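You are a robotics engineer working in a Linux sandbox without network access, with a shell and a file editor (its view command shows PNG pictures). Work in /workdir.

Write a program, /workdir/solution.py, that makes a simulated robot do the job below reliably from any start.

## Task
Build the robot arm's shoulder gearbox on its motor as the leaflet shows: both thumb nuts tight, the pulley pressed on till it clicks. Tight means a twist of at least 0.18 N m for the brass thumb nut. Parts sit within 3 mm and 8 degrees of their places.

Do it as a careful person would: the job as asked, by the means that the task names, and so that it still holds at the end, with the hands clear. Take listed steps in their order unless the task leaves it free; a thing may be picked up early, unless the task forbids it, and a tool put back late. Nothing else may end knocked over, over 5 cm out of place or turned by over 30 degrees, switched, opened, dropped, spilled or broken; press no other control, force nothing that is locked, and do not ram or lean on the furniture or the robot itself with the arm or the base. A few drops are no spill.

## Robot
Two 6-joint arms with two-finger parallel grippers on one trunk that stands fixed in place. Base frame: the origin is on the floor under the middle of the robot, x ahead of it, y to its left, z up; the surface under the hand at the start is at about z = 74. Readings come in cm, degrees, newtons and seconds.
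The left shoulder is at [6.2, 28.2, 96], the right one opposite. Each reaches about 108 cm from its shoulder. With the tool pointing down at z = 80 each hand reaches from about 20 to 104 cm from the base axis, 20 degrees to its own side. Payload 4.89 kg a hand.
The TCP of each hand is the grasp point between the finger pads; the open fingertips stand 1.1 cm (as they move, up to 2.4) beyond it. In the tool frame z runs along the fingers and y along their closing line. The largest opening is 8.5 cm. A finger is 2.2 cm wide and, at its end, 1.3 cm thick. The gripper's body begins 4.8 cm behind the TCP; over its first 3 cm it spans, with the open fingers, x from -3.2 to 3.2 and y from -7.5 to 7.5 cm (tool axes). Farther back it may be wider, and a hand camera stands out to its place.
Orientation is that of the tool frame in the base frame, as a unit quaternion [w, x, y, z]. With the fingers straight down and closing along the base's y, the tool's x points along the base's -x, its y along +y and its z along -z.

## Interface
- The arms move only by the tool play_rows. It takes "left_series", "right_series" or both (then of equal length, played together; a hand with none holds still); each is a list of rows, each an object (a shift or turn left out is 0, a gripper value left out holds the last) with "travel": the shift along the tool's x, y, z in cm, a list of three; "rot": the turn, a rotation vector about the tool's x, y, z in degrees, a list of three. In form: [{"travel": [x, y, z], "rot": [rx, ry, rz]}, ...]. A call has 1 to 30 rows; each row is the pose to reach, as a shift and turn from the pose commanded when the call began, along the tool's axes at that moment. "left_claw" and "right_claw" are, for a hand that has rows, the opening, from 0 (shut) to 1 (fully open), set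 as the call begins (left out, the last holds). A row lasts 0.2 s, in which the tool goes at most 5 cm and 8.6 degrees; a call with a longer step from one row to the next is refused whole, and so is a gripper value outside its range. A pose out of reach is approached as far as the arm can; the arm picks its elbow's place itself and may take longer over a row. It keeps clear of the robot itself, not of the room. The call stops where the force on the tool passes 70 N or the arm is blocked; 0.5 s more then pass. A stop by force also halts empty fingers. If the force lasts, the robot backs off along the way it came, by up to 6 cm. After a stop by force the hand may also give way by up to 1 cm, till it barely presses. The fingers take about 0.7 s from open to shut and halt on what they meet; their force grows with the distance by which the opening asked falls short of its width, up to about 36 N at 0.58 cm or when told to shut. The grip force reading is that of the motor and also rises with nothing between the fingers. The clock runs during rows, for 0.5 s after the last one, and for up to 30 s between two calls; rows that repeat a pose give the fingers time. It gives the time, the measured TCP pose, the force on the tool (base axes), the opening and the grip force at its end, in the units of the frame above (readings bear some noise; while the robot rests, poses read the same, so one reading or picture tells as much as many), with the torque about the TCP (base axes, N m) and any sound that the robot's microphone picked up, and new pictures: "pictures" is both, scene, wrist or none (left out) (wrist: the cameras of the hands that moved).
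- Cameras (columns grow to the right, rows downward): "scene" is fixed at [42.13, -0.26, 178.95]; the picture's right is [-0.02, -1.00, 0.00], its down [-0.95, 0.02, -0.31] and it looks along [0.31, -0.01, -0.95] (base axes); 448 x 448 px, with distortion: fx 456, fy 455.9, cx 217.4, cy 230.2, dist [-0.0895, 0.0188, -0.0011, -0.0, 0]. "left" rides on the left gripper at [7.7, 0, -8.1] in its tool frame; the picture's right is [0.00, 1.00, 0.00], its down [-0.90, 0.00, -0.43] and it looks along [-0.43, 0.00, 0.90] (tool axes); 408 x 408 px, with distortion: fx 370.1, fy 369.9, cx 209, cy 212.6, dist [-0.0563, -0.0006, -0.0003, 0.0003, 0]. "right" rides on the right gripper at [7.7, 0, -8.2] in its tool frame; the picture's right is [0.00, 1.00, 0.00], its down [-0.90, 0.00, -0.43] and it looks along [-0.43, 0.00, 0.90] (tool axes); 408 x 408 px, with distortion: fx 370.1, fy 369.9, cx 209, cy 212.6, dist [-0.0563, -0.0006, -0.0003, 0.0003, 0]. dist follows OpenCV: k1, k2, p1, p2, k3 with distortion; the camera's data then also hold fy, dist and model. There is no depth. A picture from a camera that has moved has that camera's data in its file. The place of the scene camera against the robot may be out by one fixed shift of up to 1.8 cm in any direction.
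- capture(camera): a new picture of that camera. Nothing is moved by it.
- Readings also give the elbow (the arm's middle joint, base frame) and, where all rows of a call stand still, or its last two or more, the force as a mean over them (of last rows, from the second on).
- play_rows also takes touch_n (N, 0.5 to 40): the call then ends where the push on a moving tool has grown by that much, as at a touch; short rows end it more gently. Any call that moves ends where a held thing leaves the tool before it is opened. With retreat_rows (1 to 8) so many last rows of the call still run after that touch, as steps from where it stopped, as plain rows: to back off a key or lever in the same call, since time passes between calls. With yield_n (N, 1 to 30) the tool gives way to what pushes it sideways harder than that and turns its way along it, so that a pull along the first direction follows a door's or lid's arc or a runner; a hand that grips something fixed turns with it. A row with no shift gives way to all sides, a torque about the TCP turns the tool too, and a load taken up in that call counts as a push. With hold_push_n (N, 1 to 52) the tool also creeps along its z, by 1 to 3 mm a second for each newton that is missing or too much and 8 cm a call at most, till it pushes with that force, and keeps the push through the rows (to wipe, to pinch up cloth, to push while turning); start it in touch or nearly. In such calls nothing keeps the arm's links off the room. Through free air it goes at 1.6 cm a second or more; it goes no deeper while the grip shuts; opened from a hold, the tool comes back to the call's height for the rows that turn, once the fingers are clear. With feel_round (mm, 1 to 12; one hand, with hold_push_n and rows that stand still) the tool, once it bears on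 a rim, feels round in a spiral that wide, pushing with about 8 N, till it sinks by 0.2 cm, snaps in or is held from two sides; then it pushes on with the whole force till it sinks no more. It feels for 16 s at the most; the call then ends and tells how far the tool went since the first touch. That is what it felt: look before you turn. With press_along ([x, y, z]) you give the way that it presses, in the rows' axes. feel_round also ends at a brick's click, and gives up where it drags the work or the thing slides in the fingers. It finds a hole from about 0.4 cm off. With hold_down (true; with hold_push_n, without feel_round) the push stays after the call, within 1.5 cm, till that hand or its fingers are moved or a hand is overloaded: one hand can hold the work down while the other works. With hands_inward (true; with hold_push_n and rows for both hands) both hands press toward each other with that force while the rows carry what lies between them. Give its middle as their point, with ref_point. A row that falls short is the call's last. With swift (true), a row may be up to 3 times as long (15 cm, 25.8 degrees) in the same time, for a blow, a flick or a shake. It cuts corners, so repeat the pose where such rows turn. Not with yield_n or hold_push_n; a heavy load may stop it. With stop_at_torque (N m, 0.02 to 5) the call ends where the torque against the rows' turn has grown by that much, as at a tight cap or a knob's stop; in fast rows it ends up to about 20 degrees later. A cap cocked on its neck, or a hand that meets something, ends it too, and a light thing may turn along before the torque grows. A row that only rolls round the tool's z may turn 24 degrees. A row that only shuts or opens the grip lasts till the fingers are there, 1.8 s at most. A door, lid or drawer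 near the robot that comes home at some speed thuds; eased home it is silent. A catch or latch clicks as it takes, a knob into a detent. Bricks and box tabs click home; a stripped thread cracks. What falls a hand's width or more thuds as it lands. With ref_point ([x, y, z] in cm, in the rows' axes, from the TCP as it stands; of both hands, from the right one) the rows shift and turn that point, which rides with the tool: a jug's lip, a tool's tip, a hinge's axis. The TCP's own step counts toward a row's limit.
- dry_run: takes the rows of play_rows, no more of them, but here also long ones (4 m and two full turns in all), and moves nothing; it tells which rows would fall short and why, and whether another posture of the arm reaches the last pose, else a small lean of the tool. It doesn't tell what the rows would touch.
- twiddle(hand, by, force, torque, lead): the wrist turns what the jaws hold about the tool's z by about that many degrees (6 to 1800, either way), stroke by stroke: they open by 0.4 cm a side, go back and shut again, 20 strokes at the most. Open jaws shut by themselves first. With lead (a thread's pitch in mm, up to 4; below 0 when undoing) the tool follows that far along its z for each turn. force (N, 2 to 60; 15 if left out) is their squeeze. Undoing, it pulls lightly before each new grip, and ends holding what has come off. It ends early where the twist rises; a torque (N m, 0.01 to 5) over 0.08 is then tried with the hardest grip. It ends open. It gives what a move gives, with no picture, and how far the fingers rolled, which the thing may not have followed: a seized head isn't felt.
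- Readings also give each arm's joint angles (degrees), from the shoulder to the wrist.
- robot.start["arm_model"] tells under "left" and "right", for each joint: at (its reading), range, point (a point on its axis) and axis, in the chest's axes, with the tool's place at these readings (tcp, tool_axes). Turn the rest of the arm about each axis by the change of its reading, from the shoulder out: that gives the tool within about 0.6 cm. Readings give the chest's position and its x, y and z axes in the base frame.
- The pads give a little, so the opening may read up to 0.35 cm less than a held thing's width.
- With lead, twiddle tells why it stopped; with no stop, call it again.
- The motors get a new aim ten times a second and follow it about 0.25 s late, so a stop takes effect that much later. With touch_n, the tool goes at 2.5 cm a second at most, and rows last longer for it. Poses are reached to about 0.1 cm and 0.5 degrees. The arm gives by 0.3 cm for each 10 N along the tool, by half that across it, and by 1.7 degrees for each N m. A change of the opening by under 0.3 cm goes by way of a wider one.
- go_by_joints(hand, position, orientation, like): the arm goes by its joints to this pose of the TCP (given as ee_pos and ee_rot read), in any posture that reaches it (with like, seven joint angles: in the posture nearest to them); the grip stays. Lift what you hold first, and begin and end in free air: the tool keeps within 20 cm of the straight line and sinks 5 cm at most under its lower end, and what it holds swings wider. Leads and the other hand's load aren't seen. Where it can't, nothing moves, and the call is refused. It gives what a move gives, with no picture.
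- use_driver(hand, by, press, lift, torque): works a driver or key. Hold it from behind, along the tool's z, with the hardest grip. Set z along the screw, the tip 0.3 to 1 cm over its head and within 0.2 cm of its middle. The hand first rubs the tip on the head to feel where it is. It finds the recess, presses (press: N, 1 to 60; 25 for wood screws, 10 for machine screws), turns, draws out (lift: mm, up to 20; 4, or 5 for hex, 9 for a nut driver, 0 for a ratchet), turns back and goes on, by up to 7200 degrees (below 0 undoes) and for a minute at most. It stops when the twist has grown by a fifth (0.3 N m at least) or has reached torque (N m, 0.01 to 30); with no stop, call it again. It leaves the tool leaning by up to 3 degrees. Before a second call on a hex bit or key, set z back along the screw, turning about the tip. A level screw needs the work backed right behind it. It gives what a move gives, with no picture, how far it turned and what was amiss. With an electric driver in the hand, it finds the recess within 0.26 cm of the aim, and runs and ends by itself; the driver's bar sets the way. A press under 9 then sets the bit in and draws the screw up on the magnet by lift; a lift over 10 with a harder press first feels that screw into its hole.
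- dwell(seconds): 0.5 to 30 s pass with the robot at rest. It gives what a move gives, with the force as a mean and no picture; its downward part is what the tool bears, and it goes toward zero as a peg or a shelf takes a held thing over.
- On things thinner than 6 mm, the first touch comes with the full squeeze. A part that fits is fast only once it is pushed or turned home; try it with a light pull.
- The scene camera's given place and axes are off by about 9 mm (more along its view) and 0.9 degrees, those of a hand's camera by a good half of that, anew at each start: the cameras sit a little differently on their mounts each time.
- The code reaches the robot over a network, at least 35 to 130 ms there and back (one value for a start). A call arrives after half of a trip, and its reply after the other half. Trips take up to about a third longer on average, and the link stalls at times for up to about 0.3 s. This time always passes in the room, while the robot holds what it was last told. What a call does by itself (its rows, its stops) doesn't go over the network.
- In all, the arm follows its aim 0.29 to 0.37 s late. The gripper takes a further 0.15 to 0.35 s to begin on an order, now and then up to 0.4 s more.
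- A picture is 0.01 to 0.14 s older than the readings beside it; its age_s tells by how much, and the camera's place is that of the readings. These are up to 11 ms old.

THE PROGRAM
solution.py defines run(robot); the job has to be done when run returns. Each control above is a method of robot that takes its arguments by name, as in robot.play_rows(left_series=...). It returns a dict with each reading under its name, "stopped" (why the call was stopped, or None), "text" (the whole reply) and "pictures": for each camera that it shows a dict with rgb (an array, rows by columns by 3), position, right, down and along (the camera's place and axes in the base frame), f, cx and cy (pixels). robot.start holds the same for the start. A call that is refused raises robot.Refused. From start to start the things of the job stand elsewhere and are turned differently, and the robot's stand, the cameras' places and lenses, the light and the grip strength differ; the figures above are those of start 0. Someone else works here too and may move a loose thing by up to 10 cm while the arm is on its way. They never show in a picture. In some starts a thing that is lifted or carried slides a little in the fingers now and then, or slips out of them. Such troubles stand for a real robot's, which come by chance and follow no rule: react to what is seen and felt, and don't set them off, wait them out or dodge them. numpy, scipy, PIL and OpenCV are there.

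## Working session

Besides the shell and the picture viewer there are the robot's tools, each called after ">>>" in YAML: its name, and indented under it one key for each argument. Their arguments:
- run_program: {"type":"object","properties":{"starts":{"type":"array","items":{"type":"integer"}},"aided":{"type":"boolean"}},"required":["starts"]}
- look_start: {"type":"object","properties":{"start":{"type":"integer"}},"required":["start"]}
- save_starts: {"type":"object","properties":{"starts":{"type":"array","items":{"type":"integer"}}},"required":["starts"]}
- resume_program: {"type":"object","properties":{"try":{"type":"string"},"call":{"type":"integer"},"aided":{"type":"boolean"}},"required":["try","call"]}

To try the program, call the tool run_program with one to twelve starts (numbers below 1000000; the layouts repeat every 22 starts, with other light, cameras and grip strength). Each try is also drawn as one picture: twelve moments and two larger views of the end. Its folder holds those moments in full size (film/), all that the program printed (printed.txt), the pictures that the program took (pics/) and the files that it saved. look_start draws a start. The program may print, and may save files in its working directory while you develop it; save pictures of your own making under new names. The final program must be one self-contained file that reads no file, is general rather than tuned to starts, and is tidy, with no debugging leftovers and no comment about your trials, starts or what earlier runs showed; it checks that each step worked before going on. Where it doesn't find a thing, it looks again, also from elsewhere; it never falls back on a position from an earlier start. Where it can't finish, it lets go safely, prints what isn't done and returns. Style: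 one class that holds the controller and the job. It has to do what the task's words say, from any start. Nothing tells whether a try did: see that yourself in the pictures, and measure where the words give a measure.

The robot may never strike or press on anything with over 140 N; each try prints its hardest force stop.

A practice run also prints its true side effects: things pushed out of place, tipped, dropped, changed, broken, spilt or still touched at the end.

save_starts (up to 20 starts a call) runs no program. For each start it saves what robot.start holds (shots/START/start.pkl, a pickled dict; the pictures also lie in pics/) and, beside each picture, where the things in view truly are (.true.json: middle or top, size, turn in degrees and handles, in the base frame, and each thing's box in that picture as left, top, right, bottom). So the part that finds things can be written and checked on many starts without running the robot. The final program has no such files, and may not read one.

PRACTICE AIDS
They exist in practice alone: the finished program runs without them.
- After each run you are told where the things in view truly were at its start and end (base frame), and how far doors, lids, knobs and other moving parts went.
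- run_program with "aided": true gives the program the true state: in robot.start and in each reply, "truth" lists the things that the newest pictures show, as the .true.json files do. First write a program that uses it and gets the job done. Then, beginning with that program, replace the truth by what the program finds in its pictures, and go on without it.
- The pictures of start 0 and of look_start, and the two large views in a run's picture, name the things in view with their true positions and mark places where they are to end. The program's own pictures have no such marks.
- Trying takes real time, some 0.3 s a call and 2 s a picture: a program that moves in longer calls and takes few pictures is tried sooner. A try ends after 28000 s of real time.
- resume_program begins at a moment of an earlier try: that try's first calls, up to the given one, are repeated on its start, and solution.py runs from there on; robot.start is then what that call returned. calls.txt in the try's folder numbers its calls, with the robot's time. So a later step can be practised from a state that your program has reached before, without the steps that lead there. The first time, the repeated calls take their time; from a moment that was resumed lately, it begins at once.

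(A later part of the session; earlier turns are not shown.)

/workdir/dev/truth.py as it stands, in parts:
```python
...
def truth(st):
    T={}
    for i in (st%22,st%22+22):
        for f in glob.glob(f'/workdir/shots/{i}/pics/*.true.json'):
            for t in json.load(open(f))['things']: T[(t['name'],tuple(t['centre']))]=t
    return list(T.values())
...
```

```bash
cd /workdir/dev && cat d_stock.py harness.py x9.py build.sh det.py truth.py digest.py
```

```text
    # ----------------------------------------------------------- loose parts

    def missing(self):
        """The kinds of which too few are known."""
        kinds = [family(part.kind) for part in self.parts + self.fitted]
        return {kind for kind, count in NEEDED.items() if kinds.count(kind) < count}

    def take_stock(self):
        """Lists the loose parts. While some are missing, it looks closely at doubtful ones, and from elsewhere."""
        for shift in (0.0, 5.0, -5.0):
            earlier = self.parts
            for part in self.survey(shift) + earlier:
                if family(part.kind) in self.missing() and self.is_new(part):
                    hand = min(HANDS, key=lambda h: np.linalg.norm(part.place - self.shoulder[h]))
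                    self.parts.append(part)
                    self.locate(part, hand, self.bearing_of(hand, part.place))
            print("stock", self.missing(), [(p.kind, p.place[:2].round(1).tolist(), round(float(p.score), 2)) for p in self.parts])
            if not self.missing():
                return

    def survey(self, shift):
        """Looks over the whole table. Lists the parts that it is sure of, and gives the others, the best first."""
        views = []
        for hand in sorted(HANDS, key=lambda h: h != self.working):
            self.use(hand)
            side = 1.0 if hand == "left" else -1.0
            for ahead, aside, lean in ((-8.0, 11.0, -10.0), (-8.0, 35.0, -10.0), (13.0, 35.0, 8.0), (13.0, 11.0, 8.0)):
                target = np.r_[self.motor.place[:2] * [1.0, 0.6] + [ahead + shift, side * aside + shift], self.table_z]
                pose = self.facing(hand, target, 36.0, 4.0 * shift, lean - shift)
                self.travel(hand, *pose, self.cruise, opening=FULL_OPENING)
                views.append(sort_colours(self.look(hand)))
        found = self.map_table(views)
        self.parts = [part for part in found if part.kind != "lying pin" and self.inside(part.place) > 2.0]
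        found = [part for part in found if self.inside(part.place) > margin(part.kind)]
        return sorted(found, key=lambda part: -part.score)

    def map_table(self, views):
        """Finds the table's extent and the fixed things on it. Gives what look like loose parts."""
        grid = level_grid(np.r_[self.motor.place[:2] * [1.0, 0.6], self.table_z], 60.0, CELL)[220:-160]
        layers = [overlay([view], grid, ["table"]) for view in views]
        seen = np.max([weight for _, weight in layers], 0) > 0.1
        bare = np.max([masks[0] * (weight > 0.1) for masks, weight in layers], 0) > 0.5
        top = convex(largest(ndimage.binary_opening(bare, iterations=2)))
        self.table = Record(grid=grid, inside=depth_in(top))

        wood = overlay(views, grid + BLOCK_HEIGHT * UP, ["wood"])[0][0] > 0.5
        wood = largest(ndimage.binary_opening(wood & (self.table.inside > 3.0), iterations=3))
        self.block = Record(place=self.motor.place, yaw=0.0, body=[])
        if wood.sum() * CELL ** 2 > 30.0:
            centre, size, yaw = cv2.minAreaRect(grid[wood][:, :2].astype(np.float32))
            tabs = [slab(2.2, 2.3, 0.0, 0.55) + [end * (max(size) / 2 + 1.1), 0.0, 0.0] for end in (1, -1)]
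            self.block = Record(place=np.r_[centre, self.table_z], yaw=yaw + 90.0 * (size[0] < size[1]),
                                body=tabs + [slab(max(size), min(size), 0.0, BLOCK_HEIGHT)])
        self.parts = self.find_parts(views, grid)

        # Whatever else hides much of the table may be tall: the taller, the farther in from its rim.
        known = np.zeros(bare.shape, np.uint8)
        for thing, body in self.things():
            for piece in body:
                cells = (placed(piece, thing) - grid[0, 0])[:, 1::-1] / CELL
                cv2.fillConvexPoly(known, cv2.convexHull(cells.round().astype(np.int32)), 1)
        taken = top & ~bare
        height = np.minimum(1.5 + 2.2 * depth_in(taken | ~top), 30.0)
        unknown = ndimage.binary_opening(taken & ~ndimage.binary_dilation(known, iterations=8), iterations=3)
        labels, count = ndimage.label(unknown)
        areas = ndimage.sum(seen, labels, np.arange(1, count + 1)) * CELL ** 2
        tall = np.isin(labels, np.flatnonzero(areas > 12.0) + 1)
        marks = tall & ~ndimage.binary_erosion(tall)
        marks[::5, ::5] = tall[::5, ::5]
        self.fixtures = np.concatenate([grid[marks] + share * height[marks, None] * UP for share in (0.3, 0.65, 1.0)])
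        self.table.inside = depth_in(top & ~tall)
        return self.parts

    def inside(self, points):
        """How far points lie inside the open part of the table."""
        cells = np.atleast_2d(points - self.table.grid[0, 0])[..., 1::-1] / CELL
        return sample(self.table.inside, cells)

    def things(self):
        """All known things, with their bodies."""
        return [(self.motor, MOTOR_BODY), (self.block, self.block.body)] + [
            (part, PARTS[part.kind].body) for part in self.parts + self.fitted]

    def find_parts(self, views, grid):
        """The loose parts that the views show on the grid, the larger kinds first."""
        table = overlay(views, grid, ["table"])[0][0]
        claim(views, self.motor, MOTOR_BODY)
        claim(views, self.block, self.block.body[:2])
        for part in self.fitted:
            claim(views, part, PARTS[part.kind].body)
        found, inside = [], self.inside(grid)
        for kind, spec in PARTS.items():
            score, yaw = match(views, kind, grid, CELL)
            size = 2 * int((spec.radius + 1.5) / CELL) + 1
            score *= ramp(cv2.blur(table, (size, size)), 0.1, 0.3) * (inside > margin(kind))
            while score.max() > spec.sure:
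                cell = np.unravel_index(score.argmax(), score.shape)
                found.append(Record(kind=kind, place=grid[cell].copy(), yaw=yaw[cell], score=score[cell]))
                claim(views, found[-1], spec.body)
                score[np.linalg.norm(grid - grid[cell], axis=2) < 1.8 * spec.radius] = 0.0
        return found

    def is_new(self, part):
        return all(np.linalg.norm(part.place - known.place) > PARTS[known.kind].radius + 0.4 for known in self.parts)

    def forget(self, part):
        self.parts = [other for other in self.parts if other is not part]

    def locate(self, part, hand, yaw):
        """Looks at a part from close by and corrects its place, or forgets it. Tells whether it is there."""
        self.use(hand)
        heading = self.bearing_of(hand, part.place)
        for back in np.arange(0.0, 20.0):
            position = np.r_[part.place[:2], self.table_z + 15.5] - polar(back, heading)
            axes = attitude(heading if back else yaw, -back)
            if self.reaches(hand, position, axes):
                break
        self.travel(hand, position, axes, self.cruise, opening=FULL_OPENING)
        view = sort_colours(self.look(hand))
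        claim([view], self.block, self.block.body[:2])
        seen = sight(view, part.kind, part.place, 1.2)
        print("locate", self.robot.n, part.place, seen)
        there = seen.score > 0.9 * PARTS[part.kind].sure
        if there:
            part.place, part.yaw = seen.place, seen.yaw
        else:
            self.forget(part)
        for other in self.find_parts([view], level_grid(part.place, 13.0, CELL)):
            if other.kind != "lying pin" and self.is_new(other) and self.inside(other.place) > 2.0:
                print("new", other)
                self.parts.append(other)
        return there


import pickle, time, builtins, traceback, os, copy
class Spy:
    def __init__(s, robot, n=0):
        s.r=robot; s.start=robot.start; s.n=n; s.Refused=robot.Refused; s.verbose=False
    def __getattr__(s, name):
        f=getattr(s.r,name)
        def call(**k):
            r=f(**k); s.n+=1
            odd={a:b for a,b in k.items() if not a.endswith('_series') and a not in ('pictures','press_along')}
            h='left' if 'left_series' in k or k.get('hand')=='left' else 'right'
            t=r.get('text','')
            if s.verbose or r.get('stopped') or name!='play_rows' or 'hold_push_n' in k or any(w in t for w in ('click','thud','sound','crack','short')):
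                extra=[l for l in t.split('\n') if not l.split(':')[0].strip().startswith(('time','left_','right_','chest','left joints','right joints'))]
                print('   #%d t=%.1f %s %s %s pos=%s F=%s T=%s w=%s |'%(s.n,r.get('time',0),name,h[0],odd,r.get(h+'_ee_pos'),r.get(h+'_force'),r.get(h+'_ft_torque'),r.get(h+'_grip_width')),' '.join(extra).replace('the force on the tool changed by as much as was asked; the commanded pose now lies on the row\'s line, as far along as the tool got','TOUCH')[:500])
            return r
        return call
def setup(robot):
    out=open('out.txt','w')
    def pr(*a): builtins.print(*[round(float(x),3) if isinstance(x,(float,np.floating)) else x for x in a],file=out,flush=True)
    globals()['print']=pr
    np.set_printoptions(precision=3,suppress=True,linewidth=200)
    j=GearboxJob(Spy(robot)); look=j.look; log=open('views.pkl','wb')
    def look2(h):
        v=look(h); c=copy.copy(v); c.n=j.robot.n; c.rgb=v.rgb.astype(np.uint8); c.clear=None
        c.state=copy.deepcopy(dict(motor=j.motor,mount=j.mount,held=j.held,foot=j.foot() if j.held else None,parts=j.parts,fitted=j.fitted,block=j.block))
        pickle.dump(c,log); log.flush(); return v
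    j.look=look2
    return j
def run(robot):
    j=setup(robot)
    try: experiment(j)
    except Exception: print(traceback.format_exc())
STATE=None
def experiment(j):
    j.build()
    print('DONE',j.now['time'],j.robot.n)
#!/bin/bash
cd /workdir/dev; cat a_head.py b_parts.py c_class.py d_stock.py e_job.py harness.py $1 > ../solution.py; python -m py_compile ../solution.py && echo built
exec(''.join(open(f).read() for f in ('a_head.py','b_parts.py','c_class.py','d_stock.py','e_job.py')))
from truth import *; import glob,time,sys,re,builtins
from mont import mont
np.set_printoptions(precision=2,suppress=True,linewidth=200)
def prep(v):
    v.rgb=v.rgb.astype(np.float32); GearboxJob.place_camera(v,v.state['mount'][v.hand]); GearboxJob.mask_fingers(v); return sort_colours(v)
def surveys(folder):
    """groups of 8 survey views"""
    V=views(folder); out=[]; i=0
    d=[np.linalg.norm(GearboxJob and (v.position[2]-74)/v.axes[2,2]) for v in V]
    while i+8<=len(V):
        if i>=18 and all(34<x<38.5 for x in d[i:i+8]) and len({v.hand for v in V[i:i+4]})==1: out.append(V[i:i+8]); i+=8
        else: i+=1
    return out
def job_for(folder,v):
    st=int(folder.split('start')[1].split('/')[0])
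    class R: start=pickle.load(open(f'/workdir/shots/{st%22}/start.pkl','rb'))
    j=GearboxJob(R); S=v.state; j.motor=S['motor']; j.mount=S['mount']; j.fitted=S['fitted']; j.block=S['block']; j.table_z=j.motor.place[2]-PLATE_HEIGHT
    return st,j
def crop(v,p,r=45):
    x,y=project(v,p).astype(int)
    if not (0<x<408 and 0<y<408): return None
    return np.pad(v.rgb.astype(np.uint8),((r,r),(r,r),(0,0)))[y:y+2*r,x:x+2*r,::-1]
import json,glob,pickle
def truth(st):
    T={}
    for i in (st%22,st%22+22):
        for f in glob.glob(f'/workdir/shots/{i}/pics/*.true.json'):
            for t in json.load(open(f))['things']: T[(t['name'],tuple(t['centre']))]=t
    return list(T.values())
def load(path):
    import numpy as np
    D=pickle.load(open(path,'rb'))
    for v in D['V']: v.rgb=v.rgb.astype(np.float32); v.clear=v.clear.astype(np.float32)
    return D
def views(folder):
    import numpy as np
    V=[]; f=open(folder+'/views.pkl','rb')
    while True:
        try: v=pickle.load(f)
        except EOFError: return V
        V.append(v)
import sys,re,glob
for f in sorted(glob.glob(sys.argv[1]+'/out.txt'),key=lambda f:int(f.split('start')[1].split('/')[0])):
    print('=====',f)
    for l in open(f):
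        l=l.rstrip(); l=re.sub(r'namespace|np\.float\d+|array|\s{2,}',lambda m:' ' if m.group().isspace() else '',l)
        l=re.sub(r'(\d\.\d\d)\d+',r'\1',l)
        if l.startswith(('left','right','chest','spot','plate','shine','fetch','pulley at','touch')): continue
        if l.startswith(('locate','gripped','in hand','inspect','set down','lowered','nut at','drive','motor')) and len(sys.argv)<3: continue
        if l.startswith(' #') and (l.endswith(('TOUCH','|')) or 'fingers rolled' in l and l[-1].isdigit()) and len(sys.argv)<3: continue
        if l.startswith('stock'): l=l[:l.index('[')]+str(l.count('(\''))+(' lying' if 'lying' in l else '')
        print(l[:260])
```

```bash
cd /workdir/dev && cat e_job.py
```

```text
    # -------------------------------------------------------------- planning

    def obstacles(self, but=None):
        pieces = [placed(piece, thing) for thing, body in self.things() if thing is not but for piece in body]
        return np.concatenate([self.fixtures] + pieces)

    def room(self, hand, position, axes, boxes, points):
        """How far the hand and the wrist keep from the points and from the table."""
        joint, normal, _ = self.wrist(hand, position, axes)
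        aside = normal * (WRIST_SIDE if hand == "left" else -WRIST_SIDE)
        housings = np.array([position - TOOL_LENGTH * axes[:, 2], joint, joint + aside / 2, joint + aside])
        lowest = position[2] + np.minimum(boxes[1:, 0] * axes[2], boxes[1:, 1] * axes[2]).sum(1).min()
        return min(clearance(points, position, axes, boxes), lowest - self.table_z - 0.5,
                   cdist(housings, points).min(initial=99.0) - WRIST_RADIUS,
                   housings[:, 2].min() - self.table_z - WRIST_RADIUS - 1.0)

    def best_pose(self, hand, poses, width, gap, but=None, rise=4.0):
        """Of the poses, the one in reach that leaves a hand with this opening the most room, or None."""
        points, boxes = self.obstacles(but), hand_boxes(width + gap, width)
        points = points[np.linalg.norm((points - poses[0][0])[:, :2], axis=1) < 45.0]
        choices = []
        for index, (position, axes) in enumerate(poses):
            across = max(0.0, position[1] * (-1.0 if hand == "left" else 1.0))
            if across < 25.0 and self.reaches(hand, position, axes) and self.reaches(hand, position + rise * UP, axes):
                room = self.room(hand, position, axes, boxes, points)
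                yaw, lean, _ = self.angles(hand, position, axes)
                cost = abs(yaw - self.bearing_of(hand, position)) / 600 + abs(lean) / 60 + across / 60 - min(room, 1.0)
                choices.append(Record(hand=hand, index=index, position=position, axes=axes, yaw=yaw, room=room,
                                      cost=cost + 0.1 * (hand != self.working), opening=width + gap))
        return min((choice for choice in choices if choice.room > 0.1), key=lambda choice: choice.cost, default=None)

    def plan_grip(self, part, fitters, hands=HANDS):
        """The best way for one of the hands to take a part, or None. A grip of rank 0 serves to fit the part
        or to stand it up; any other only to bring it to a better place."""
        spec = PARTS[part.kind]
        if part.kind == "lying pin":
            ways = ((HANDS, spec, STAND_LEANS), (HANDS, spec, (0.0,)), (HANDS, BY_ITS_ENDS, (0.0,)),
                    (HANDS, spec, REACH_LEANS))
        else:
            ways = ((fitters.hands, spec, (fitters.lean,)), (fitters.hands, spec, (0.0, -10.0, -20.0)),
                    (HANDS, spec, (0.0,)), (HANDS, spec, REACH_LEANS))
        for rank, (able, hold, leans) in enumerate(ways):
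            yaws = np.arange(0.0, 360.0, 10.0)
            if hold.across is not None:
                yaws = part.yaw + hold.across - 90.0 + np.arange(0.0, 360.0, hold.period)
            back = 0.7 * (leans is STAND_LEANS)
            poses = [grip_pose(hold, part.place + polar(back * np.sign(lean), yaw), yaw, lean)
                     for lean in leans for yaw in yaws]
            gap = 2.0 if hold is BY_ITS_ENDS else 1.0
            grips = [self.best_pose(hand, poses, hold.width, gap, part) for hand in hands if hand in able]
            if any(grips):
                grip = min(filter(None, grips), key=lambda grip: grip.cost)
                grip.part, grip.hold, grip.rank = part, hold, rank
                return grip
        return None

    def fitters(self, kind, seat):
        """The hands that can hold a part of the kind in its seat, and the lean that they need for it."""
        spec = PARTS[kind]
        for lean, rise in ((0.0, 7.0), (0.0, 1.0), (-10.0, 4.0), (-20.0, 4.0)):
            poses = [grip_pose(spec, seat, yaw, lean) for yaw in np.arange(0.0, 360.0, 10.0)]
            hands = [hand for hand in HANDS if self.best_pose(hand, poses, spec.width, 1.0, rise=rise)]
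            if hands:
                return Record(hands=hands, lean=lean)
        raise Unfinished(f"the seat of the {kind} is out of reach")

    def best_turn(self, place, yaws, rise):
        """Of these turns of the held part at the place, the one that leaves the hand the most room, or None."""
        poses = [self.holding(place, yaw) for yaw in yaws]
        choice = self.best_pose(self.held.hand, poses, self.held.width, 0.7, rise=rise)
        return choice and yaws[choice.index]

    def free_spot(self, fitters):
        """A place on the table, and a turn, at which the held part can be set down for the fitters."""
        kind, yaws = self.held.kind, np.arange(0.0, 360.0, 15.0)
        outline = np.concatenate([share * np.concatenate(PARTS[kind].body) for share in (1.0, 0.7, 0.35)])
        outlines = np.array([outline @ turn("z", yaw).T for yaw in yaws])
        others = cKDTree(self.obstacles()[:, :2])
        spots = self.table.grid[::10, ::10][self.table.inside[::10, ::10] > 4.0]
        room = others.query(spots[:, :2])[0] - PARTS[kind].radius
        spots = spots[np.argsort(0.03 * cdist(spots, [self.foot(), self.motor.place]).sum(1) - np.minimum(room, 5.0))]
        for rank in (0, 1):
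            for spot in spots:
                if not any(self.reaches(hand, spot + 8.0 * UP, attitude(self.bearing_of(hand, spot), -20.0 * rank))
                           for hand in fitters.hands):
                    continue
                points = spot + outlines
                free = np.minimum(others.query(points[..., :2])[0], self.inside(points) - 1.0).min(1) > 1.0
                yaw = self.best_turn(spot, yaws[free], 4.0) if free.any() else None
                grip = yaw is not None and self.plan_grip(Record(kind=kind, place=spot, yaw=yaw), fitters)
                if grip and grip.rank <= rank:
                    return spot, yaw
        raise Unfinished(f"there is no free spot for the {kind}")

    # -------------------------------------------------------------- handling

    def set_opening(self, hand, opening):
        self.play(hand, [self.aim[hand]], opening=opening)

    def pick(self, grip):
        """Takes a part that was just located. A lying pin that is taken directly counts as upright from then on."""
        hand, part = grip.hand, grip.part
        above = grip.position + (height_of(part.kind) - grip.hold.grip + 0.8) * UP
        self.travel(hand, np.r_[above[:2], self.aim[hand][0][2]], grip.axes,
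                    self.cruise if grip.axes[2, 2] > -0.99 else 0.0, opening=grip.opening)
        self.set_opening(hand, grip.opening)
        self.move(hand, above, grip.axes, step=2.5)
        if not (self.move(hand, grip.position + 0.4 * UP, grip.axes, step=0.5, touch_n=4.0)
                and self.creep(hand, grip.position, grip.axes)):
            raise Mishap(f"the fingers met something beside the {part.kind}")
        self.set_opening(hand, 0.0)
        if abs(self.opening(hand) - grip.hold.width) > 0.4:
            print("missed", self.opening(hand))
            self.set_opening(hand, grip.opening)
            raise Mishap(f"the fingers missed the {part.kind}")
        tcp, axes = self.pose(hand)
        kind, foot, frame = part.kind, part.place, turn("z", part.yaw)
        if kind == "lying pin" and grip.rank == 0:
            downward = unit(axes[:, 2] * [1.0, 1.0, 0.0])
            kind, foot = "pin", foot + 0.6 * UP + 1.7 * downward
            frame = np.stack([UP, np.cross(UP, downward), -downward], 1)
        self.held = Record(kind=kind, hand=hand, width=self.opening(hand), frame=axes.T @ frame,
                           offset=axes.T @ (foot - tcp) * [1.0, 0.0, 1.0])
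        print("gripped", self.robot.n, part.kind, self.opening(hand), axes.T @ (foot - tcp), self.force(hand))
        self.forget(part)
        if grip.rank == 0 and part.kind != "lying pin":
            self.check_grip()
        self.move(hand, grip.position + 2.0 * UP, step=1.0)

    def holding(self, place, yaw):
        """The tool's pose in which the held part stands upright at the place, turned by the yaw."""
        axes = turn("z", yaw) @ self.held.frame.T
        return place - axes @ self.held.offset, axes

    def foot(self):
        """Where the held part's foot is."""
        position, axes = self.pose(self.held.hand)
        return position + axes @ self.held.offset

    def check_grip(self):
        """Looks whether the held part still sits in the fingers as it was taken."""
        view = sort_colours(self.look(self.held.hand))
        seen = sight(view, self.held.kind, self.foot(), 1.0)
        x, y, _ = view.tool @ self.held.frame[:, 0]
        print("in hand", self.robot.n, self.held.kind, (seen.place - self.foot()) @ view.tool, seen.score, seen.share,
              wrap(seen.yaw - np.degrees(np.arctan2(y, x)), PARTS[self.held.kind].period or 1e-9), self.opening(self.held.hand))

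    def release(self, rise):
        hand, width = self.held.hand, self.held.width
        self.held = None
        self.set_opening(hand, width + 0.7)
        self.move(hand, self.aim[hand][0] + 2.0 * UP, step=0.8)
        self.move(hand, self.aim[hand][0] + (rise - 2.0) * UP, step=2.5)

    def put_aside(self, fitters):
        """Sets the held part down on a free spot."""
        held = self.held
        spot, yaw = self.free_spot(fitters)
        self.travel(held.hand, *self.holding(spot + 4.5 * UP, yaw), self.cruise)
        if self.move(held.hand, *self.holding(spot + 0.9 * UP, yaw), step=0.5, touch_n=4.0):
            self.creep(held.hand, *self.holding(spot - 0.8 * UP, yaw), touch=3.0)
        print("set down", self.robot.n, held.kind, spot, self.foot() - spot, self.angles(held.hand, *self.pose(held.hand)))
        if self.foot()[2] > spot[2] + 1.0:
            raise Mishap(f"something is in the way of the {held.kind}")
        self.parts.append(Record(kind=held.kind, place=np.r_[self.foot()[:2], self.table_z], yaw=yaw, score=1.0))
        self.release(5.0)

    def fetch(self, kind, fitters):
        """Takes a part of the kind upright with one of the fitters; it first brings it to them where it must."""
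        for _ in range(8):
            grips = [self.plan_grip(part, fitters) for part in self.parts if family(part.kind) == kind]
            if not any(grips):
                raise Mishap(f"no {kind} is to be had")
            grip = min(filter(None, grips), key=lambda grip: (grip.part.kind != kind, grip.rank, grip.cost))
            print("fetch", kind, fitters, grip.part.place, grip.hand, grip.rank, self.angles(grip.hand, grip.position, grip.axes), grip.room, self.now["time"])
            hand, part = grip.hand, grip.part
            if not self.locate(part, hand, grip.yaw if grip.axes[2, 2] < -0.99 else self.bearing_of(hand, part.place)):
                if kind in self.missing():
                    self.take_stock()
                continue
            grip = self.plan_grip(part, fitters, [hand])
            if grip:
                self.pick(grip)
                if grip.rank == 0 and part.kind == kind:
                    return
                self.put_aside(fitters)
        raise Mishap(f"no {kind} could be taken")

    def carry(self, place, yaw, above, period=10.0):
        """Brings the held part over its seat. Gives the turn that it then has."""
        hand = self.held.hand
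        yaw = self.best_turn(place, yaw + np.arange(0.0, 360.0, period), 0.0)
        if yaw is None:
            raise Mishap(f"the hand has no room at the seat of the {self.held.kind}")
        self.travel(hand, *self.holding(place + (above + 1.5) * UP, yaw), self.cruise)
        self.check_grip()
        self.creep(hand, *self.holding(place + above * UP, yaw))
        return yaw

    def push(self, hand, force, rows=3, **options):
        """Pushes straight down with this force."""
        self.call(self.robot.play_rows, hand, **{hand + "_series": [{}] * rows}, hold_push_n=force,
                  press_along=(-self.aim[hand][1][2]).tolist(), **options)

    def lower(self, place, yaw, slack=0.2, force=12.0):
        """Lowers the held part till its foot is within the slack of the place; on a rim it feels for the way in."""
        hand = self.held.hand
        for width in (2.0, 3.0, 4.0):
            self.creep(hand, *self.holding(place - 0.4 * UP, yaw), touch=min(force, 8.0))
            print("lowered", self.robot.n, self.held.kind, self.foot() - place, self.force(hand), self.angles(hand, *self.pose(hand)), self.now[hand + "_joint angles"][3])
            if self.foot()[2] - place[2] > slack:
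                self.push(hand, force, feel_round=width)
                print("felt", self.foot() - place)
            if self.foot()[2] - place[2] <= slack:
                return
            self.move(hand, *self.holding(np.r_[place[:2], self.foot()[2] + 0.4], yaw), step=0.3)
        raise Mishap(f"the {self.held.kind} did not go into its seat")

    def inspect(self, kind, seat):
        """Looks at a seat from above, and gives what is seen of the part in it."""
        hand = self.working
        self.move(hand, np.r_[seat[:2], self.motor.place[2] + SHAFT_TOP + 6.0], attitude(self.angles(hand, *self.aim[hand])[0]))
        seen = sight(sort_colours(self.look(hand)), kind, seat, 1.0)
        print("inspect", self.robot.n, kind, seen.place - seat, seen.yaw, seen.score, seen.share)
        return seen

    def recover(self, fitters):
        """After a mishap: gets the hand clear, and sets down what it still holds or looks over the table again."""
        hand = self.working
        if self.held and self.opening(hand) < self.held.width - 0.5:
            self.held = None
        position = self.aim[hand][0]
        self.move(hand, position + 2.0 * UP, step=0.5)
        self.move(hand, np.r_[position[:2], max(position[2] + 2.0, self.cruise)])
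        if self.held:
            self.put_aside(fitters)
        else:
            self.take_stock()

    # ------------------------------------------------------------------- job

    def fit(self, kind, seat, insert, short=0.0):
        """One step of the leaflet: fetches a part, lets insert put it into its seat, and checks it there.
        The fingers may have to stop short of the seat."""
        fitters, trouble = self.fitters(kind, seat + short * UP), None
        for _ in range(4):
            try:
                if trouble:
                    self.recover(fitters)
                self.fetch(kind, fitters)
                insert(seat)
                seen = self.inspect(kind, seat)
                self.fitted.append(Record(kind=kind, place=seat, yaw=seen.yaw))
                return
            except Mishap as mishap:
                print("MISHAP", self.robot.n, mishap)
                trouble = mishap
        raise Unfinished(str(trouble))

    def insert_cam_bearing(self, seat):
        """The bearing goes over the motor's shaft first, and then aside onto the cam."""
        between = (seat + self.motor.place) / 2
        yaw = self.carry(between, 0.0, CAM_TIP + 0.3)
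        self.creep(self.held.hand, *self.holding(between + (CAM_TIP - 0.4) * UP, yaw))
        self.lower(seat, yaw)
        self.release(4.0)

    def insert_disc(self, seat):
        self.lower(seat, self.carry(seat, self.motor.yaw + 30.0, CAM_TIP + 0.3, 60.0))
        self.release(4.0)

    def insert_pin(self, seat):
        self.lower(seat, self.carry(seat, 0.0, 2.5))
        self.release(4.0)

    def insert_rotor(self, seat):
        self.show_rotor()
        disc = next(part for part in self.fitted if part.kind == "disc")
        self.lower(seat, self.carry(seat, disc.yaw, 2.3, 60.0))
        self.release(5.0)

    def show_rotor(self):
        """Holds the rotor up to the other hand's camera, to learn how its drive pins are turned."""
        hand = self.held.hand
        other, side = ("right", 1.0) if hand == "left" else ("left", -1.0)
        place = np.array([self.shoulder[hand][0] + 64.0, 10.0 * side, self.table_z + 23.0])
        relative = self.angles(hand, *self.holding(place, 0.0))[0]
        self.travel(hand, *self.holding(place, -relative), self.cruise)
        position, axes = self.facing(other, place + 0.5 * UP, 19.0, 55.0 * side, -85.0)
        self.move(other, position - 8.0 * axes[:, 2] + 3.0 * UP, axes, opening=FULL_OPENING)
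        self.move(other, position, axes)
        yaw, margin = find_drive_pins(self.look(other), self.foot())
        print("drive pins", self.robot.n, yaw, margin)
        self.held.frame = self.pose(hand)[1].T @ turn("z", yaw)
        self.move(other, position - 8.0 * axes[:, 2] + 3.0 * UP, axes)
        self.park(other)

    def insert_cover(self, seat):
        self.lower(seat, self.carry(seat, self.motor.yaw, SHAFT_TOP - STANDOFF_TOP + 0.4, 180.0))
        self.release(5.0)

    def insert_nut(self, seat):
        """Sets the nut on its thread and turns it down till it is tight on the cover."""
        hand = self.held.hand
        yaw = self.carry(seat, 0.0, STUD_TOP - COVER_TOP + 0.4)
        self.lower(seat + 0.7 * UP, yaw, 0.25, 6.0)
        for _ in range(6):
            self.call(self.robot.twiddle, hand, hand=hand, by=1440, lead=THREAD_PITCH, torque=NUT_TORQUE)
            print("nut at", self.foot() - seat, self.angles(hand, *self.pose(hand)))
            if "torque asked for" in self.now["text"]:
                break
        self.release(4.0)

    def insert_top_bearing(self, seat):
        """The fingers let the bearing go at the top of the boss, and then press it home."""
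        hand = self.held.hand
        stop = seat + (BOSS_TOP - COVER_TOP - PARTS["bearing"].grip) * UP
        yaw = self.carry(stop + 0.1 * UP, 0.0, SHAFT_TOP - BOSS_TOP + 0.8)
        self.lower(stop, yaw)
        self.release(2.5)
        print("bearing top", self.press(seat + 1.3 * UP, 1.5, 12.0))

    def press(self, top, opening, force):
        """Presses with the fingertips on a part whose top should be here. Gives how much higher it is."""
        hand = self.working
        axes = attitude(self.angles(hand, *self.aim[hand])[0])
        position = top + fingertip(opening) * UP
        self.set_opening(hand, opening)
        self.creep(hand, position - 0.5 * UP, axes)
        print("touch", self.pose(hand)[0] - position, self.force(hand))
        self.push(hand, force, 8)
        excess = self.pose(hand)[0][2] - position[2]
        self.move(hand, position + (excess + 2.0) * UP, axes, step=0.8)
        return excess

    def insert_pulley(self, seat):
        hand = self.held.hand
        yaw = self.carry(seat, self.motor.yaw, SHAFT_TOP - PULLEY_FOOT + 0.4, 60.0)
        self.robot.verbose = True
        self.lower(seat, yaw, 1.35, 8.0)
        for force in (15.0, 22.0, 30.0):
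            self.push(hand, force, 8)
            print("pulley at", self.foot() - seat, self.now["text"], list(self.now))
            if "click" in self.now["text"]:
                break
        self.release(3.5)
        for force in (30.0, 45.0):
            print("pulley top", self.press(seat + 1.8 * UP, 1.6, force))
        self.robot.verbose = False

    def build(self):
        """The steps of the leaflet, in their order."""
        self.calibrate(self.find_motor())
        print("motor", self.motor, self.rms)
        self.take_stock()
        cam = self.on_motor(CAM_OFFSET)
        self.fit("bearing", cam, self.insert_cam_bearing)
        self.fit("disc", cam, self.insert_disc)
        for hole in (0, 3, 4, 1, 2, 5, 6):
            self.fit("pin", self.on_motor(RING_RADIUS, hole * 360 / 7, PIN_FOOT), self.insert_pin)
        next(part for part in self.fitted if part.kind == "disc").yaw = self.inspect("disc", cam).yaw
        self.fit("rotor", self.on_motor(z=ROTOR_FOOT), self.insert_rotor)
        self.fit("cover", self.on_motor(z=STANDOFF_TOP), self.insert_cover)
        for angle in (0.0, 180.0):
            self.fit("nut", self.on_motor(STUD_RADIUS, angle, COVER_TOP), self.insert_nut)
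        self.fit("bearing", self.on_motor(z=COVER_TOP), self.insert_top_bearing, 0.7)
        self.fit("pulley", self.on_motor(z=PULLEY_FOOT), self.insert_pulley)
        for hand in HANDS:
            self.park(hand)
```

```bash
cd /workdir && ls; ls runs runs/020_start3; cd dev; python digest.py '../runs/020_start3' all | head -80; cat mock.py; ls old
```

```text
__pycache__
dev
pics
runs
shots
solution.py
start0
runs:
003_start0
004_start0
005_start0
005_start6
006_start0
007_start0
008_start9
009_start1
009_start15
009_start6
009_start7
010_start0
011_start0
012_start0
013_start0
014_start0
015_start0
016_start0
017_start0
018_start0
019_start0
020_start0
020_start1
020_start14
020_start15
020_start2
020_start3
020_start7
020_start9

runs/020_start3:
calls.txt
film
film.png
out.txt
pics
printed.txt
solution.py
views.pkl
===== ../runs/020_start3/out.txt
motor (place=([81.01, 10.01, 80.39]), yaw=(-90.00)) 0.28
locate 83 [ 63.61 -21.28 73.99] (kind='nut', place=([ 63.76, -21.32, 73.99]), yaw=(-1.13e-10), score=(0.99), share=(1.0))
locate 87 [ 98.41 -11.38 73.99] (kind='lying pin', place=([ 98.35, -11.59, 73.99]), yaw=(82.73), score=(0.59), share=(0.62))
stock set() 15 lying
locate 92 [84.61 -4.33 73.99] (kind='bearing', place=([84.57, -4.31, 73.99]), yaw=(1.12e-10), score=(0.99), share=(1.0))
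missed 0.0
MISHAP 99 the fingers missed the bearing
locate 125 [ 63.61 -21.13 73.99] (kind='nut', place=([ 63.76, -21.31, 73.99]), yaw=(-1.39e-09), score=(0.96), share=(1.0))
locate 129 [ 97.96 -15.13 73.99] (kind='lying pin', place=([ 97.75, -16.19, 73.99]), yaw=(82.70), score=(0.62), share=(0.62))
stock set() 15 lying
locate 134 [88.66 24.16 73.99] (kind='bearing', place=([88.59, 24.07, 73.99]), yaw=(4.87e-10), score=(0.96), share=(1.0))
gripped 140 bearing 2.02 [ 0.08 -0.02 2.93] [0.4 0.2 0.5]
in hand 141 bearing [ 0.08 -0.02 -0.00] 0.83 0.61 -0.0 2.02
in hand 146 bearing [ 0.02 -0.02 -0. ] 0.61 0.5 0.0 1.95
lowered 155 bearing [0.02 0.00 0.01 ] [-2.1 0.1 6.1] [-90. -0.32 0.16] 58.0
inspect 160 bearing [0.02 0.03 0. ] 0.0 0.98 0.91
locate 164 [91.51 8.71 73.99] (kind='disc', place=([91.52, 8.72 , 73.99]), yaw=(1.48), score=(0.78), share=(0.95))
gripped 172 disc 5.07 [0.27 0.02 2.52] [-0.8 -0.8 -0.1]
 #179 t=314.6 play_rows l {'touch_n': 3.0} pos=[95.83, 36.01, 76.72] F=[-0.3, -0.1, 0.0] T=[0.03, 0.03, -0.02] w=5.07 | stopped in row 3 (left hand): TOUCH
set down 179 disc [96.01 36.01 73.99] [-0.03 -0.00 0.18] [-0.22 -9.51 -0.09]
locate 186 [95.97 36.00 73.99] (kind='disc', place=([95.78, 36.00, 73.99]), yaw=(-0.12), score=(0.90), share=(0.93))
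gripped 192 disc 5.08 [0.06 0.07 2.33] [ 0.2 -0.3 -0.1]
in hand 193 disc [0.09 0.00 0.00] 0.42 0.62 -0.40 5.08
in hand 198 disc [ 0.09 -0.00 0.00] 0.38 0.61 -0.44 5.08
 #206 t=350.8 play_rows l {'touch_n': 8.0} pos=[81.07, 9.69, 82.76] F=[0.5, -0.9, 1.2] T=[0.04, 0.01, 0.01] w=5.08 | stopped in row 3 (left hand): TOUCH
lowered 206 disc [0.00 0.03 0.03 ] [ 0.5 -0.9 1.2] [-60.67 0.43 -0.38] 57.3
inspect 211 disc [-0.01 0.09 0. ] -0.80 0.65 0.79
locate 215 [69.91 6.01 73.99] (kind='pin', place=([69.9 , 5.98, 73.99]), yaw=(6.01e-10), score=(1.0), share=(1.0))
gripped 221 pin 1.22 [0.01 0.02 4.89] [-0.6 0. 0. ]
in hand 222 pin [ 0.02 -0.05 -0. ] 0.97 0.43 -0.0 1.22
in hand 227 pin [ 0.90 -0.25 -0.00] 0.18 0.21 0.0 1.22
 #236 t=390.9 play_rows l {'touch_n': 8.0} pos=[80.96, 6.83, 84.28] F=[0.5, -0.2, -0.2] T=[-0.03, 0.03, 0.0] w=1.22 | stopped in row 3 (left hand): TOUCH
lowered 236 pin [-0.00 0.01 -0.01 ] [ 0.5 -0.2 -0.2] [-90.00 -0.16 0.48] 54.8
inspect 241 pin [0.05 0.03 0. ] 0.0 1.0 0.90
locate 245 [90.61 17.86 73.99] (kind='pin', place=([90.49 , 17.82, 73.99]), yaw=(-5.61e-10), score=(1.0), share=(1.0))
gripped 251 pin 1.24 [ 0.00 -0.01 4.95] [ 0.3 -0.3 -0.6]
in hand 252 pin [-0.02 -0.06 -0. ] 0.98 0.43 -0.0 1.24
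in hand 257 pin [ 0.06 0.05 -0. ] 0.16 0.34 0.0 1.24
lowered 266 pin [ 0.02 0.03 -0.01 ] [-1. 0.7 6.6] [-79.28 -0.19 0.30] 57.7
inspect 271 pin [0.04 0.08 0. ] 0.0 1.0 0.81
locate 275 [68.26 -1.78 73.99] (kind='pin', place=([68.26, -1.76, 73.99]), yaw=(-8.54e-10), score=(1.0), share=(1.0))
gripped 281 pin 1.21 [ 0.18 -0.00 4.92] [-0.1 -0.1 1.2]
in hand 282 pin [-0.03 0.07 0.00] 0.91 0.28 0.0 1.21
in hand 287 pin [-0.01 0.04 0. ] 0.63 0.40 0.0 1.21
lowered 296 pin [-0.01 -0.00 -0.04 ] [-1.4 1.1 6.3] [30.12 -0.53 0.21] 64.3
inspect 301 pin [-0.00 0.03 0. ] -0.0 1.0 0.93
locate 305 [78.61 -9.88 73.99] (kind='pin', place=([78.59, -9.96, 73.99]), yaw=(-1.15e-09), score=(0.93), share=(1.0))
gripped 311 pin 1.16 [-0.00 0.05 4.82] [ 0.5 0.3 -0.7]
in hand 312 pin [-0.01 -0.00 -0. ] 0.93 0.40 -0.0 1.16
in hand 317 pin [ 0.03 0.05 -0. ] 0.67 0.28 -0.0 1.16
 #326 t=507.6 play_rows l {'touch_n': 8.0} pos=[83.52, 7.96, 84.24] F=[0.4, 0.7, 1.5] T=[0.0, 0.03, -0.04] w=1.16 | stopped in row 3 (left hand): TOUCH
lowered 326 pin [-0.01 -0.03 0.02 ] [0.4 0.7 1.5] [0.23 0.22 0.34] 47.6
inspect 331 pin [-0.01 0.04 0. ] -0.0 1.0 0.90
locate 335 [89.86 -4.93 73.99] (kind='pin', place=([89.8 , -4.95, 73.99]), yaw=(5.37e-10), score=(0.99), share=(1.0))
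gripped 343 pin 1.21 [ 1.39 -0.13 4.85] [0.2 0.4 1.1]
 #351 t=540.1 play_rows l {'touch_n': 3.0} pos=[83.66, -4.33, 79.03] F=[-0.5, -0.1, 0.0] T=[0.02, 0.01, 0.0] w=1.21 | stopped in row 2 (left hand): TOUCH
set down 351 pin [84.01 -4.48 73.99] [-0.02 0.01 -0. ] [-35.24 -20.04 0.81]
locate 358 [83.99 -4.47 73.99] (kind='pin', place=([83.86, -4.57, 73.99]), yaw=(-2.45e-10), score=(1.0), share=(1.0))
gripped 364 pin 1.17 [ 0.00 -0.02 4.81] [-0.5 0.6 -0.5]
in hand 365 pin [-0.03 0.02 0. ] 0.97 0.43 -0.0 1.17
in hand 370 pin [ 0.72 -0.20 -0.00] 0.17 0.12 -0.0 1.17
lowered 379 pin [-0.00 0.00 0. ] [ 0.3 -0.1 5.2] [-80.02 0.07 0.08] 50.0
inspect 384 pin [0.04 0.04 0. ] -0.0 1.0 0.90
locate 389 [ 89.26 -12.28 73.99] (kind='pin', place=([ 89.19, -12.29, 73.99]), yaw=(-6.60e-11), score=(0.99), share=(1.0))
gripped 395 pin 1.2 [ 0.00 -0.06 4.89] [-0.3 -0.7 -0.4]
in hand 396 pin [ 0.03 -0.05 0. ] 0.96 0.43 0.0 1.2
in hand 401 pin [-0.03 0.03 -0. ] 0.81 0.5 -0.0 1.2
lowered 411 pin [-0.03 0.01 -0.03 ] [-1. -1.1 6.8] [30.12 0.08 0.14 ] 28.6
inspect 416 pin [-0.02 -0.02 0. ] 0.0 1.0 0.96
MISHAP 416 no pin is to be had
locate 444 [ 63.61 -21.28 73.99] (kind='nut', place=([ 63.75, -21.30, 73.99]), yaw=(-2.15e-10), score=(0.98), share=(1.0))
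locate 448 [ 97.96 -15.13 73.99] (kind='lying pin', place=([ 97.89 , -15.06, 73.99]), yaw=(82.53), score=(0.62), share=(0.62))
stock set() 7 lying
MISHAP 448 no pin is to be had
locate 476 [ 63.61 -21.28 73.99] (kind='nut', place=([ 63.75, -21.31, 73.99]), yaw=(8.35e-11), score=(0.90), share=(1.0))
locate 480 [ 98.26 -12.73 73.99] (kind='lying pin', place=([ 98.05 , -13.92 , 73.99]), yaw=(82.67), score=(0.62), share=(0.62))
stock set() 7 lying
MISHAP 480 no pin is to be had
locate 508 [ 63.61 -21.28 73.99] (kind='nut', place=([ 63.77, -21.32, 73.99]), yaw=(1.85e-10), score=(0.99), share=(1.0))
import sys; args=sys.argv[1:]; sys.argv=['x']
exec(open("det.py").read().split("if __name__")[0])
import copy, builtins
st0,J0,_=offline('../runs/009_start6/log.pkl')
class Mock:
    n=0
    class Refused(Exception): pass
    def __init__(s,start): s.start=start; s.now=dict(start); s.now['stopped']=None; s.now['left_joint angles']=s.now['right_joint angles']=[0]*7; s.now['text']='torque asked for click'
    def twiddle(s,**k): return dict(s.now)
    def play_rows(s,**k):
        s.n+=1
        for h in HANDS:
            if h+'_series' in k:
                w,x,y,z=s.now[h+'_ee_rot']; R=Rotation.from_quat([x,y,z,w]).as_matrix(); r=k[h+'_series'][-1]
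                s.now[h+'_ee_pos']=np.array(s.now[h+'_ee_pos'])+R@r.get('travel',[0,0,0])
                x,y,z,w=Rotation.from_matrix(R@spin(r.get('rot',[0,0,0]))).as_quat(); s.now[h+'_ee_rot']=[w,x,y,z]
                s.now[h+'_force']=[0,0,0]; s.now[h+'_ft_torque']=[0,0,0]
                s.now['time']+=0.2*len(k[h+'_series'])+0.6
                if h+'_claw' in k: s.now[h+'_grip_width']=max(k[h+'_claw']*8.5,s.w)
        return dict(s.now)
for st in map(int,args):
    far=st>=100; st%=100; T=truth(st); m=[t for t in T if 'motor' in t['name']]; mc=m[0]['centre'][:2] if m else {7:[86,5],14:[86,-5]}[st]
    if far:
        for t in T: t['centre'][0]+=5
        mc=[86,0]
    R=Mock(pickle.load(open(f'/workdir/shots/{st}/start.pkl','rb'))); R.w=0
    j=GearboxJob(R); j.motor=Record(place=np.r_[mc,80.4],yaw=-90.0); d=j.motor.place-J0.motor.place
    j.fixtures=J0.fixtures+d; j.table=Record(grid=J0.table.grid+d*[1,0.6,0],inside=J0.table.inside); j.block=copy.deepcopy(J0.block); j.block.place+=d
    for t in T:
        k=t['name'].split()[-1]
        if k=='motor': continue
        if t['tilt']>45: k='lying pin'
        yaw=t['yaw']
        if k=='lying pin': yaw=0.0 if st==9 else 90.0
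        j.parts.append(Record(kind=k,place=np.r_[t['centre'][:2],74.0],yaw=yaw,score=1))
    j.calibrate=j.find_motor=j.take_stock=lambda *a: None; j.rms=0
    def locate(part,hand,yaw): j.use(hand); return True
    j.locate=locate; j.check_grip=j.show_rotor=lambda: None; j.inspect=lambda k,s: Record(yaw=0.0)
    pick=j.pick
    def pick2(g): R.w=g.hold.width; pick(g)
    j.pick=pick2
    def pr(*a):
        if a[0] in('MISHAP','set down') or (a[0]=='fetch' and (a[5] or a[7]<0.6 or abs(a[6][1])>1)): builtins.print('   ',*[(x.hands,x.lean) if isinstance(x,Record) else round(x,1) if isinstance(x,float) else x for x in a])
    print=pr
    builtins.print('layout',st,mc); t0=time.time()
    try: j.build()
    except Unfinished as e: builtins.print('   UNFINISHED',e)
    builtins.print('   time',round(j.now['time']),R.n,round(time.time()-t0))
a_head.py
b_parts.py
base.py
c_class.py
cal1.py
col.py
collect.py
core.py
d_stock.py
det.py
e_job.py
geo.py
geo2.py
geo3.py
harness.py
mont.py
rot.py
t1.py
t2.py
t3.py
truth.py
vis.py
x1.py
x2.py
x3.py
x4.py
x5.py
x6.py
x7.py
x8.py
```

View /workdir/start0/pics/000_scene.png

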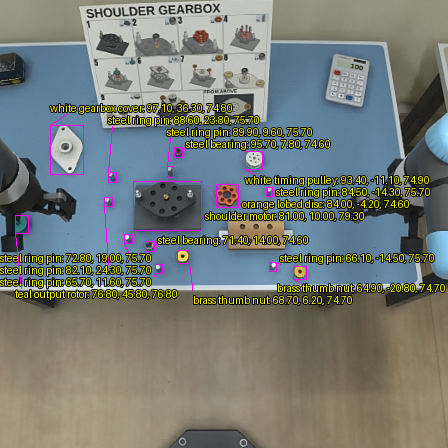

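```bash
cd /workdir/dev && cat t5.py mont.py; cat > t6.py <<'E'
exec(open('det.py').read())
for st in (3,5,9,13):
    print(st,[(t['name'].split()[-1],t['centre'],round(t['tilt'])) for t in truth(st) if t['centre'][0]<67.5])
for st in range(22):
    T=truth(st); m=[t for t in T if 'motor' in t['name']]
    print(st,m[0]['centre'] if m else None, len(T), 'minx',min(t['centre'][0] for t in T),'maxx',max(t['centre'][0] for t in T),'y',min(t['centre'][1] for t in T),max(t['centre'][1] for t in T))
E
python t6.py
```

```text
exec(open('det.py').read())
ims=[]
for st,p,kind in ((3,[62,2.3],'pin'),(9,[67,-1.5],'pin'),(2,[76.1,9.5],'disc'),(14,[77.9,-11.5],'pin'),(1,[72.3,-28.8],'pin'),(3,[63.7,-21.3],'nut'),(9,[76.6,2.1],'lying pin')):
    S=surveys(f'../runs/020_start{st}'); V=[prep(v) for v in S[0]]; c=np.r_[p,74.0]; g=level_grid(c,PARTS[kind].radius+2,CELL); m=len(g)//2
    print(st,len(S),kind,match(V,kind,g,CELL)[0][m-3:m+4,m-3:m+4].max())
    row=[]
    for v in V:
        im=crop(v,c+1.5*UP)
        if im is not None:
            print('    ',match([v],kind,g,CELL)[0][m-3:m+4,m-3:m+4].max(),v.position); row.append(im)
            w=Record(**v.__dict__); w.rgb=np.dstack([v.masks[PARTS[kind].colour]*255,v.masks['table']*120,v.masks['wood']*200]); row.append(crop(w,c+1.5*UP))
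    ims+= (row+[np.zeros((90,90,3),np.uint8)]*8)[:8]
mont(ims,'/tmp/m.png',8,2.0)
import sys,cv2,numpy as np
def mont(files,out,cols=4,scale=1.0):
    ims=[cv2.imread(f) if isinstance(f,str) else f for f in files]
    ims=[cv2.resize(i,None,fx=scale,fy=scale,interpolation=cv2.INTER_CUBIC) for i in ims]
    h=max(i.shape[0] for i in ims); w=max(i.shape[1] for i in ims)
    rows=(len(ims)+cols-1)//cols
    W=np.zeros((rows*h,cols*w,3),np.uint8)
    for k,i in enumerate(ims): W[k//cols*h:k//cols*h+i.shape[0],k%cols*w:k%cols*w+i.shape[1]]=i
    cv2.imwrite(out,W)
if __name__=='__main__':
    mont(sys.argv[4:],sys.argv[1],int(sys.argv[2]),float(sys.argv[3]))
3 [('pin', [62.0, 2.3, 75.7], 0), ('nut', [65.7, 10.5, 74.7], 0), ('nut', [63.7, -21.3, 74.7], 0)]
5 [('pin', [65.3, -4.4, 75.7], 0), ('pin', [66.8, -33.2, 75.7], 0), ('pulley', [61.8, -11.2, 74.9], 0)]
9 [('pin', [67.0, -1.5, 75.7], 0)]
13 [('bearing', [66.7, 18.3, 74.6], 0), ('disc', [64.2, -9.1, 74.6], 0), ('pin', [65.1, -3.9, 75.7], 0), ('rotor', [66.7, 24.6, 76.8], 0), ('nut', [63.7, 7.0, 74.7], 0)]
0 [81.0, 10.0, 79.3] 16 minx 64.9 maxx 97.1 y -20.8 45.8
1 [81.0, 0.0, 79.3] 16 minx 64.4 maxx 98.1 y -34.3 35.8
2 [86.0, 15.0, 79.3] 16 minx 69.2 maxx 99.7 y -15.2 40.1
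3 [81.0, 10.0, 79.3] 16 minx 62.0 maxx 91.5 y -21.3 32.4
4 [81.0, -5.0, 79.3] 16 minx 64.8 maxx 92.8 y -38.3 27.0
5 [81.0, 0.0, 79.3] 16 minx 61.8 maxx 95.5 y -33.2 31.0
6 [81.0, 0.0, 79.3] 16 minx 65.5 maxx 92.2 y -37.5 27.9
7 None 15 minx 68.9 maxx 106.7 y -17.3 39.0
8 [81.0, -5.0, 79.3] 16 minx 63.9 maxx 90.6 y -42.4 28.7
9 [86.0, 15.0, 79.3] 16 minx 67.0 maxx 98.5 y -16.9 44.2
10 [86.0, 5.0, 79.3] 16 minx 69.6 maxx 99.7 y -29.7 38.5
11 [81.0, 10.0, 79.3] 16 minx 65.2 maxx 99.6 y -14.1 38.2
12 [81.0, 15.0, 79.3] 16 minx 65.3 maxx 97.4 y -17.5 47.8
13 [81.0, 0.0, 79.3] 16 minx 63.7 maxx 93.7 y -33.4 24.6
14 None 15 minx 71.2 maxx 101.9 y -38.3 27.9
15 [86.0, 5.0, 79.3] 16 minx 68.8 maxx 109.3 y -29.0 32.7
16 [86.0, 5.0, 79.3] 16 minx 70.6 maxx 98.5 y -31.3 35.7
17 [81.0, 10.0, 79.3] 16 minx 66.2 maxx 96.2 y -26.4 47.0
18 [81.0, 0.0, 79.3] 16 minx 64.0 maxx 95.1 y -25.1 29.5
19 [86.0, 10.0, 79.3] 16 minx 71.6 maxx 101.0 y -18.3 43.8
20 [86.0, 10.0, 79.3] 16 minx 70.0 maxx 96.8 y -25.1 44.8
21 [81.0, -5.0, 79.3] 14 minx 66.8 maxx 96.5 y -37.2 29.3
```

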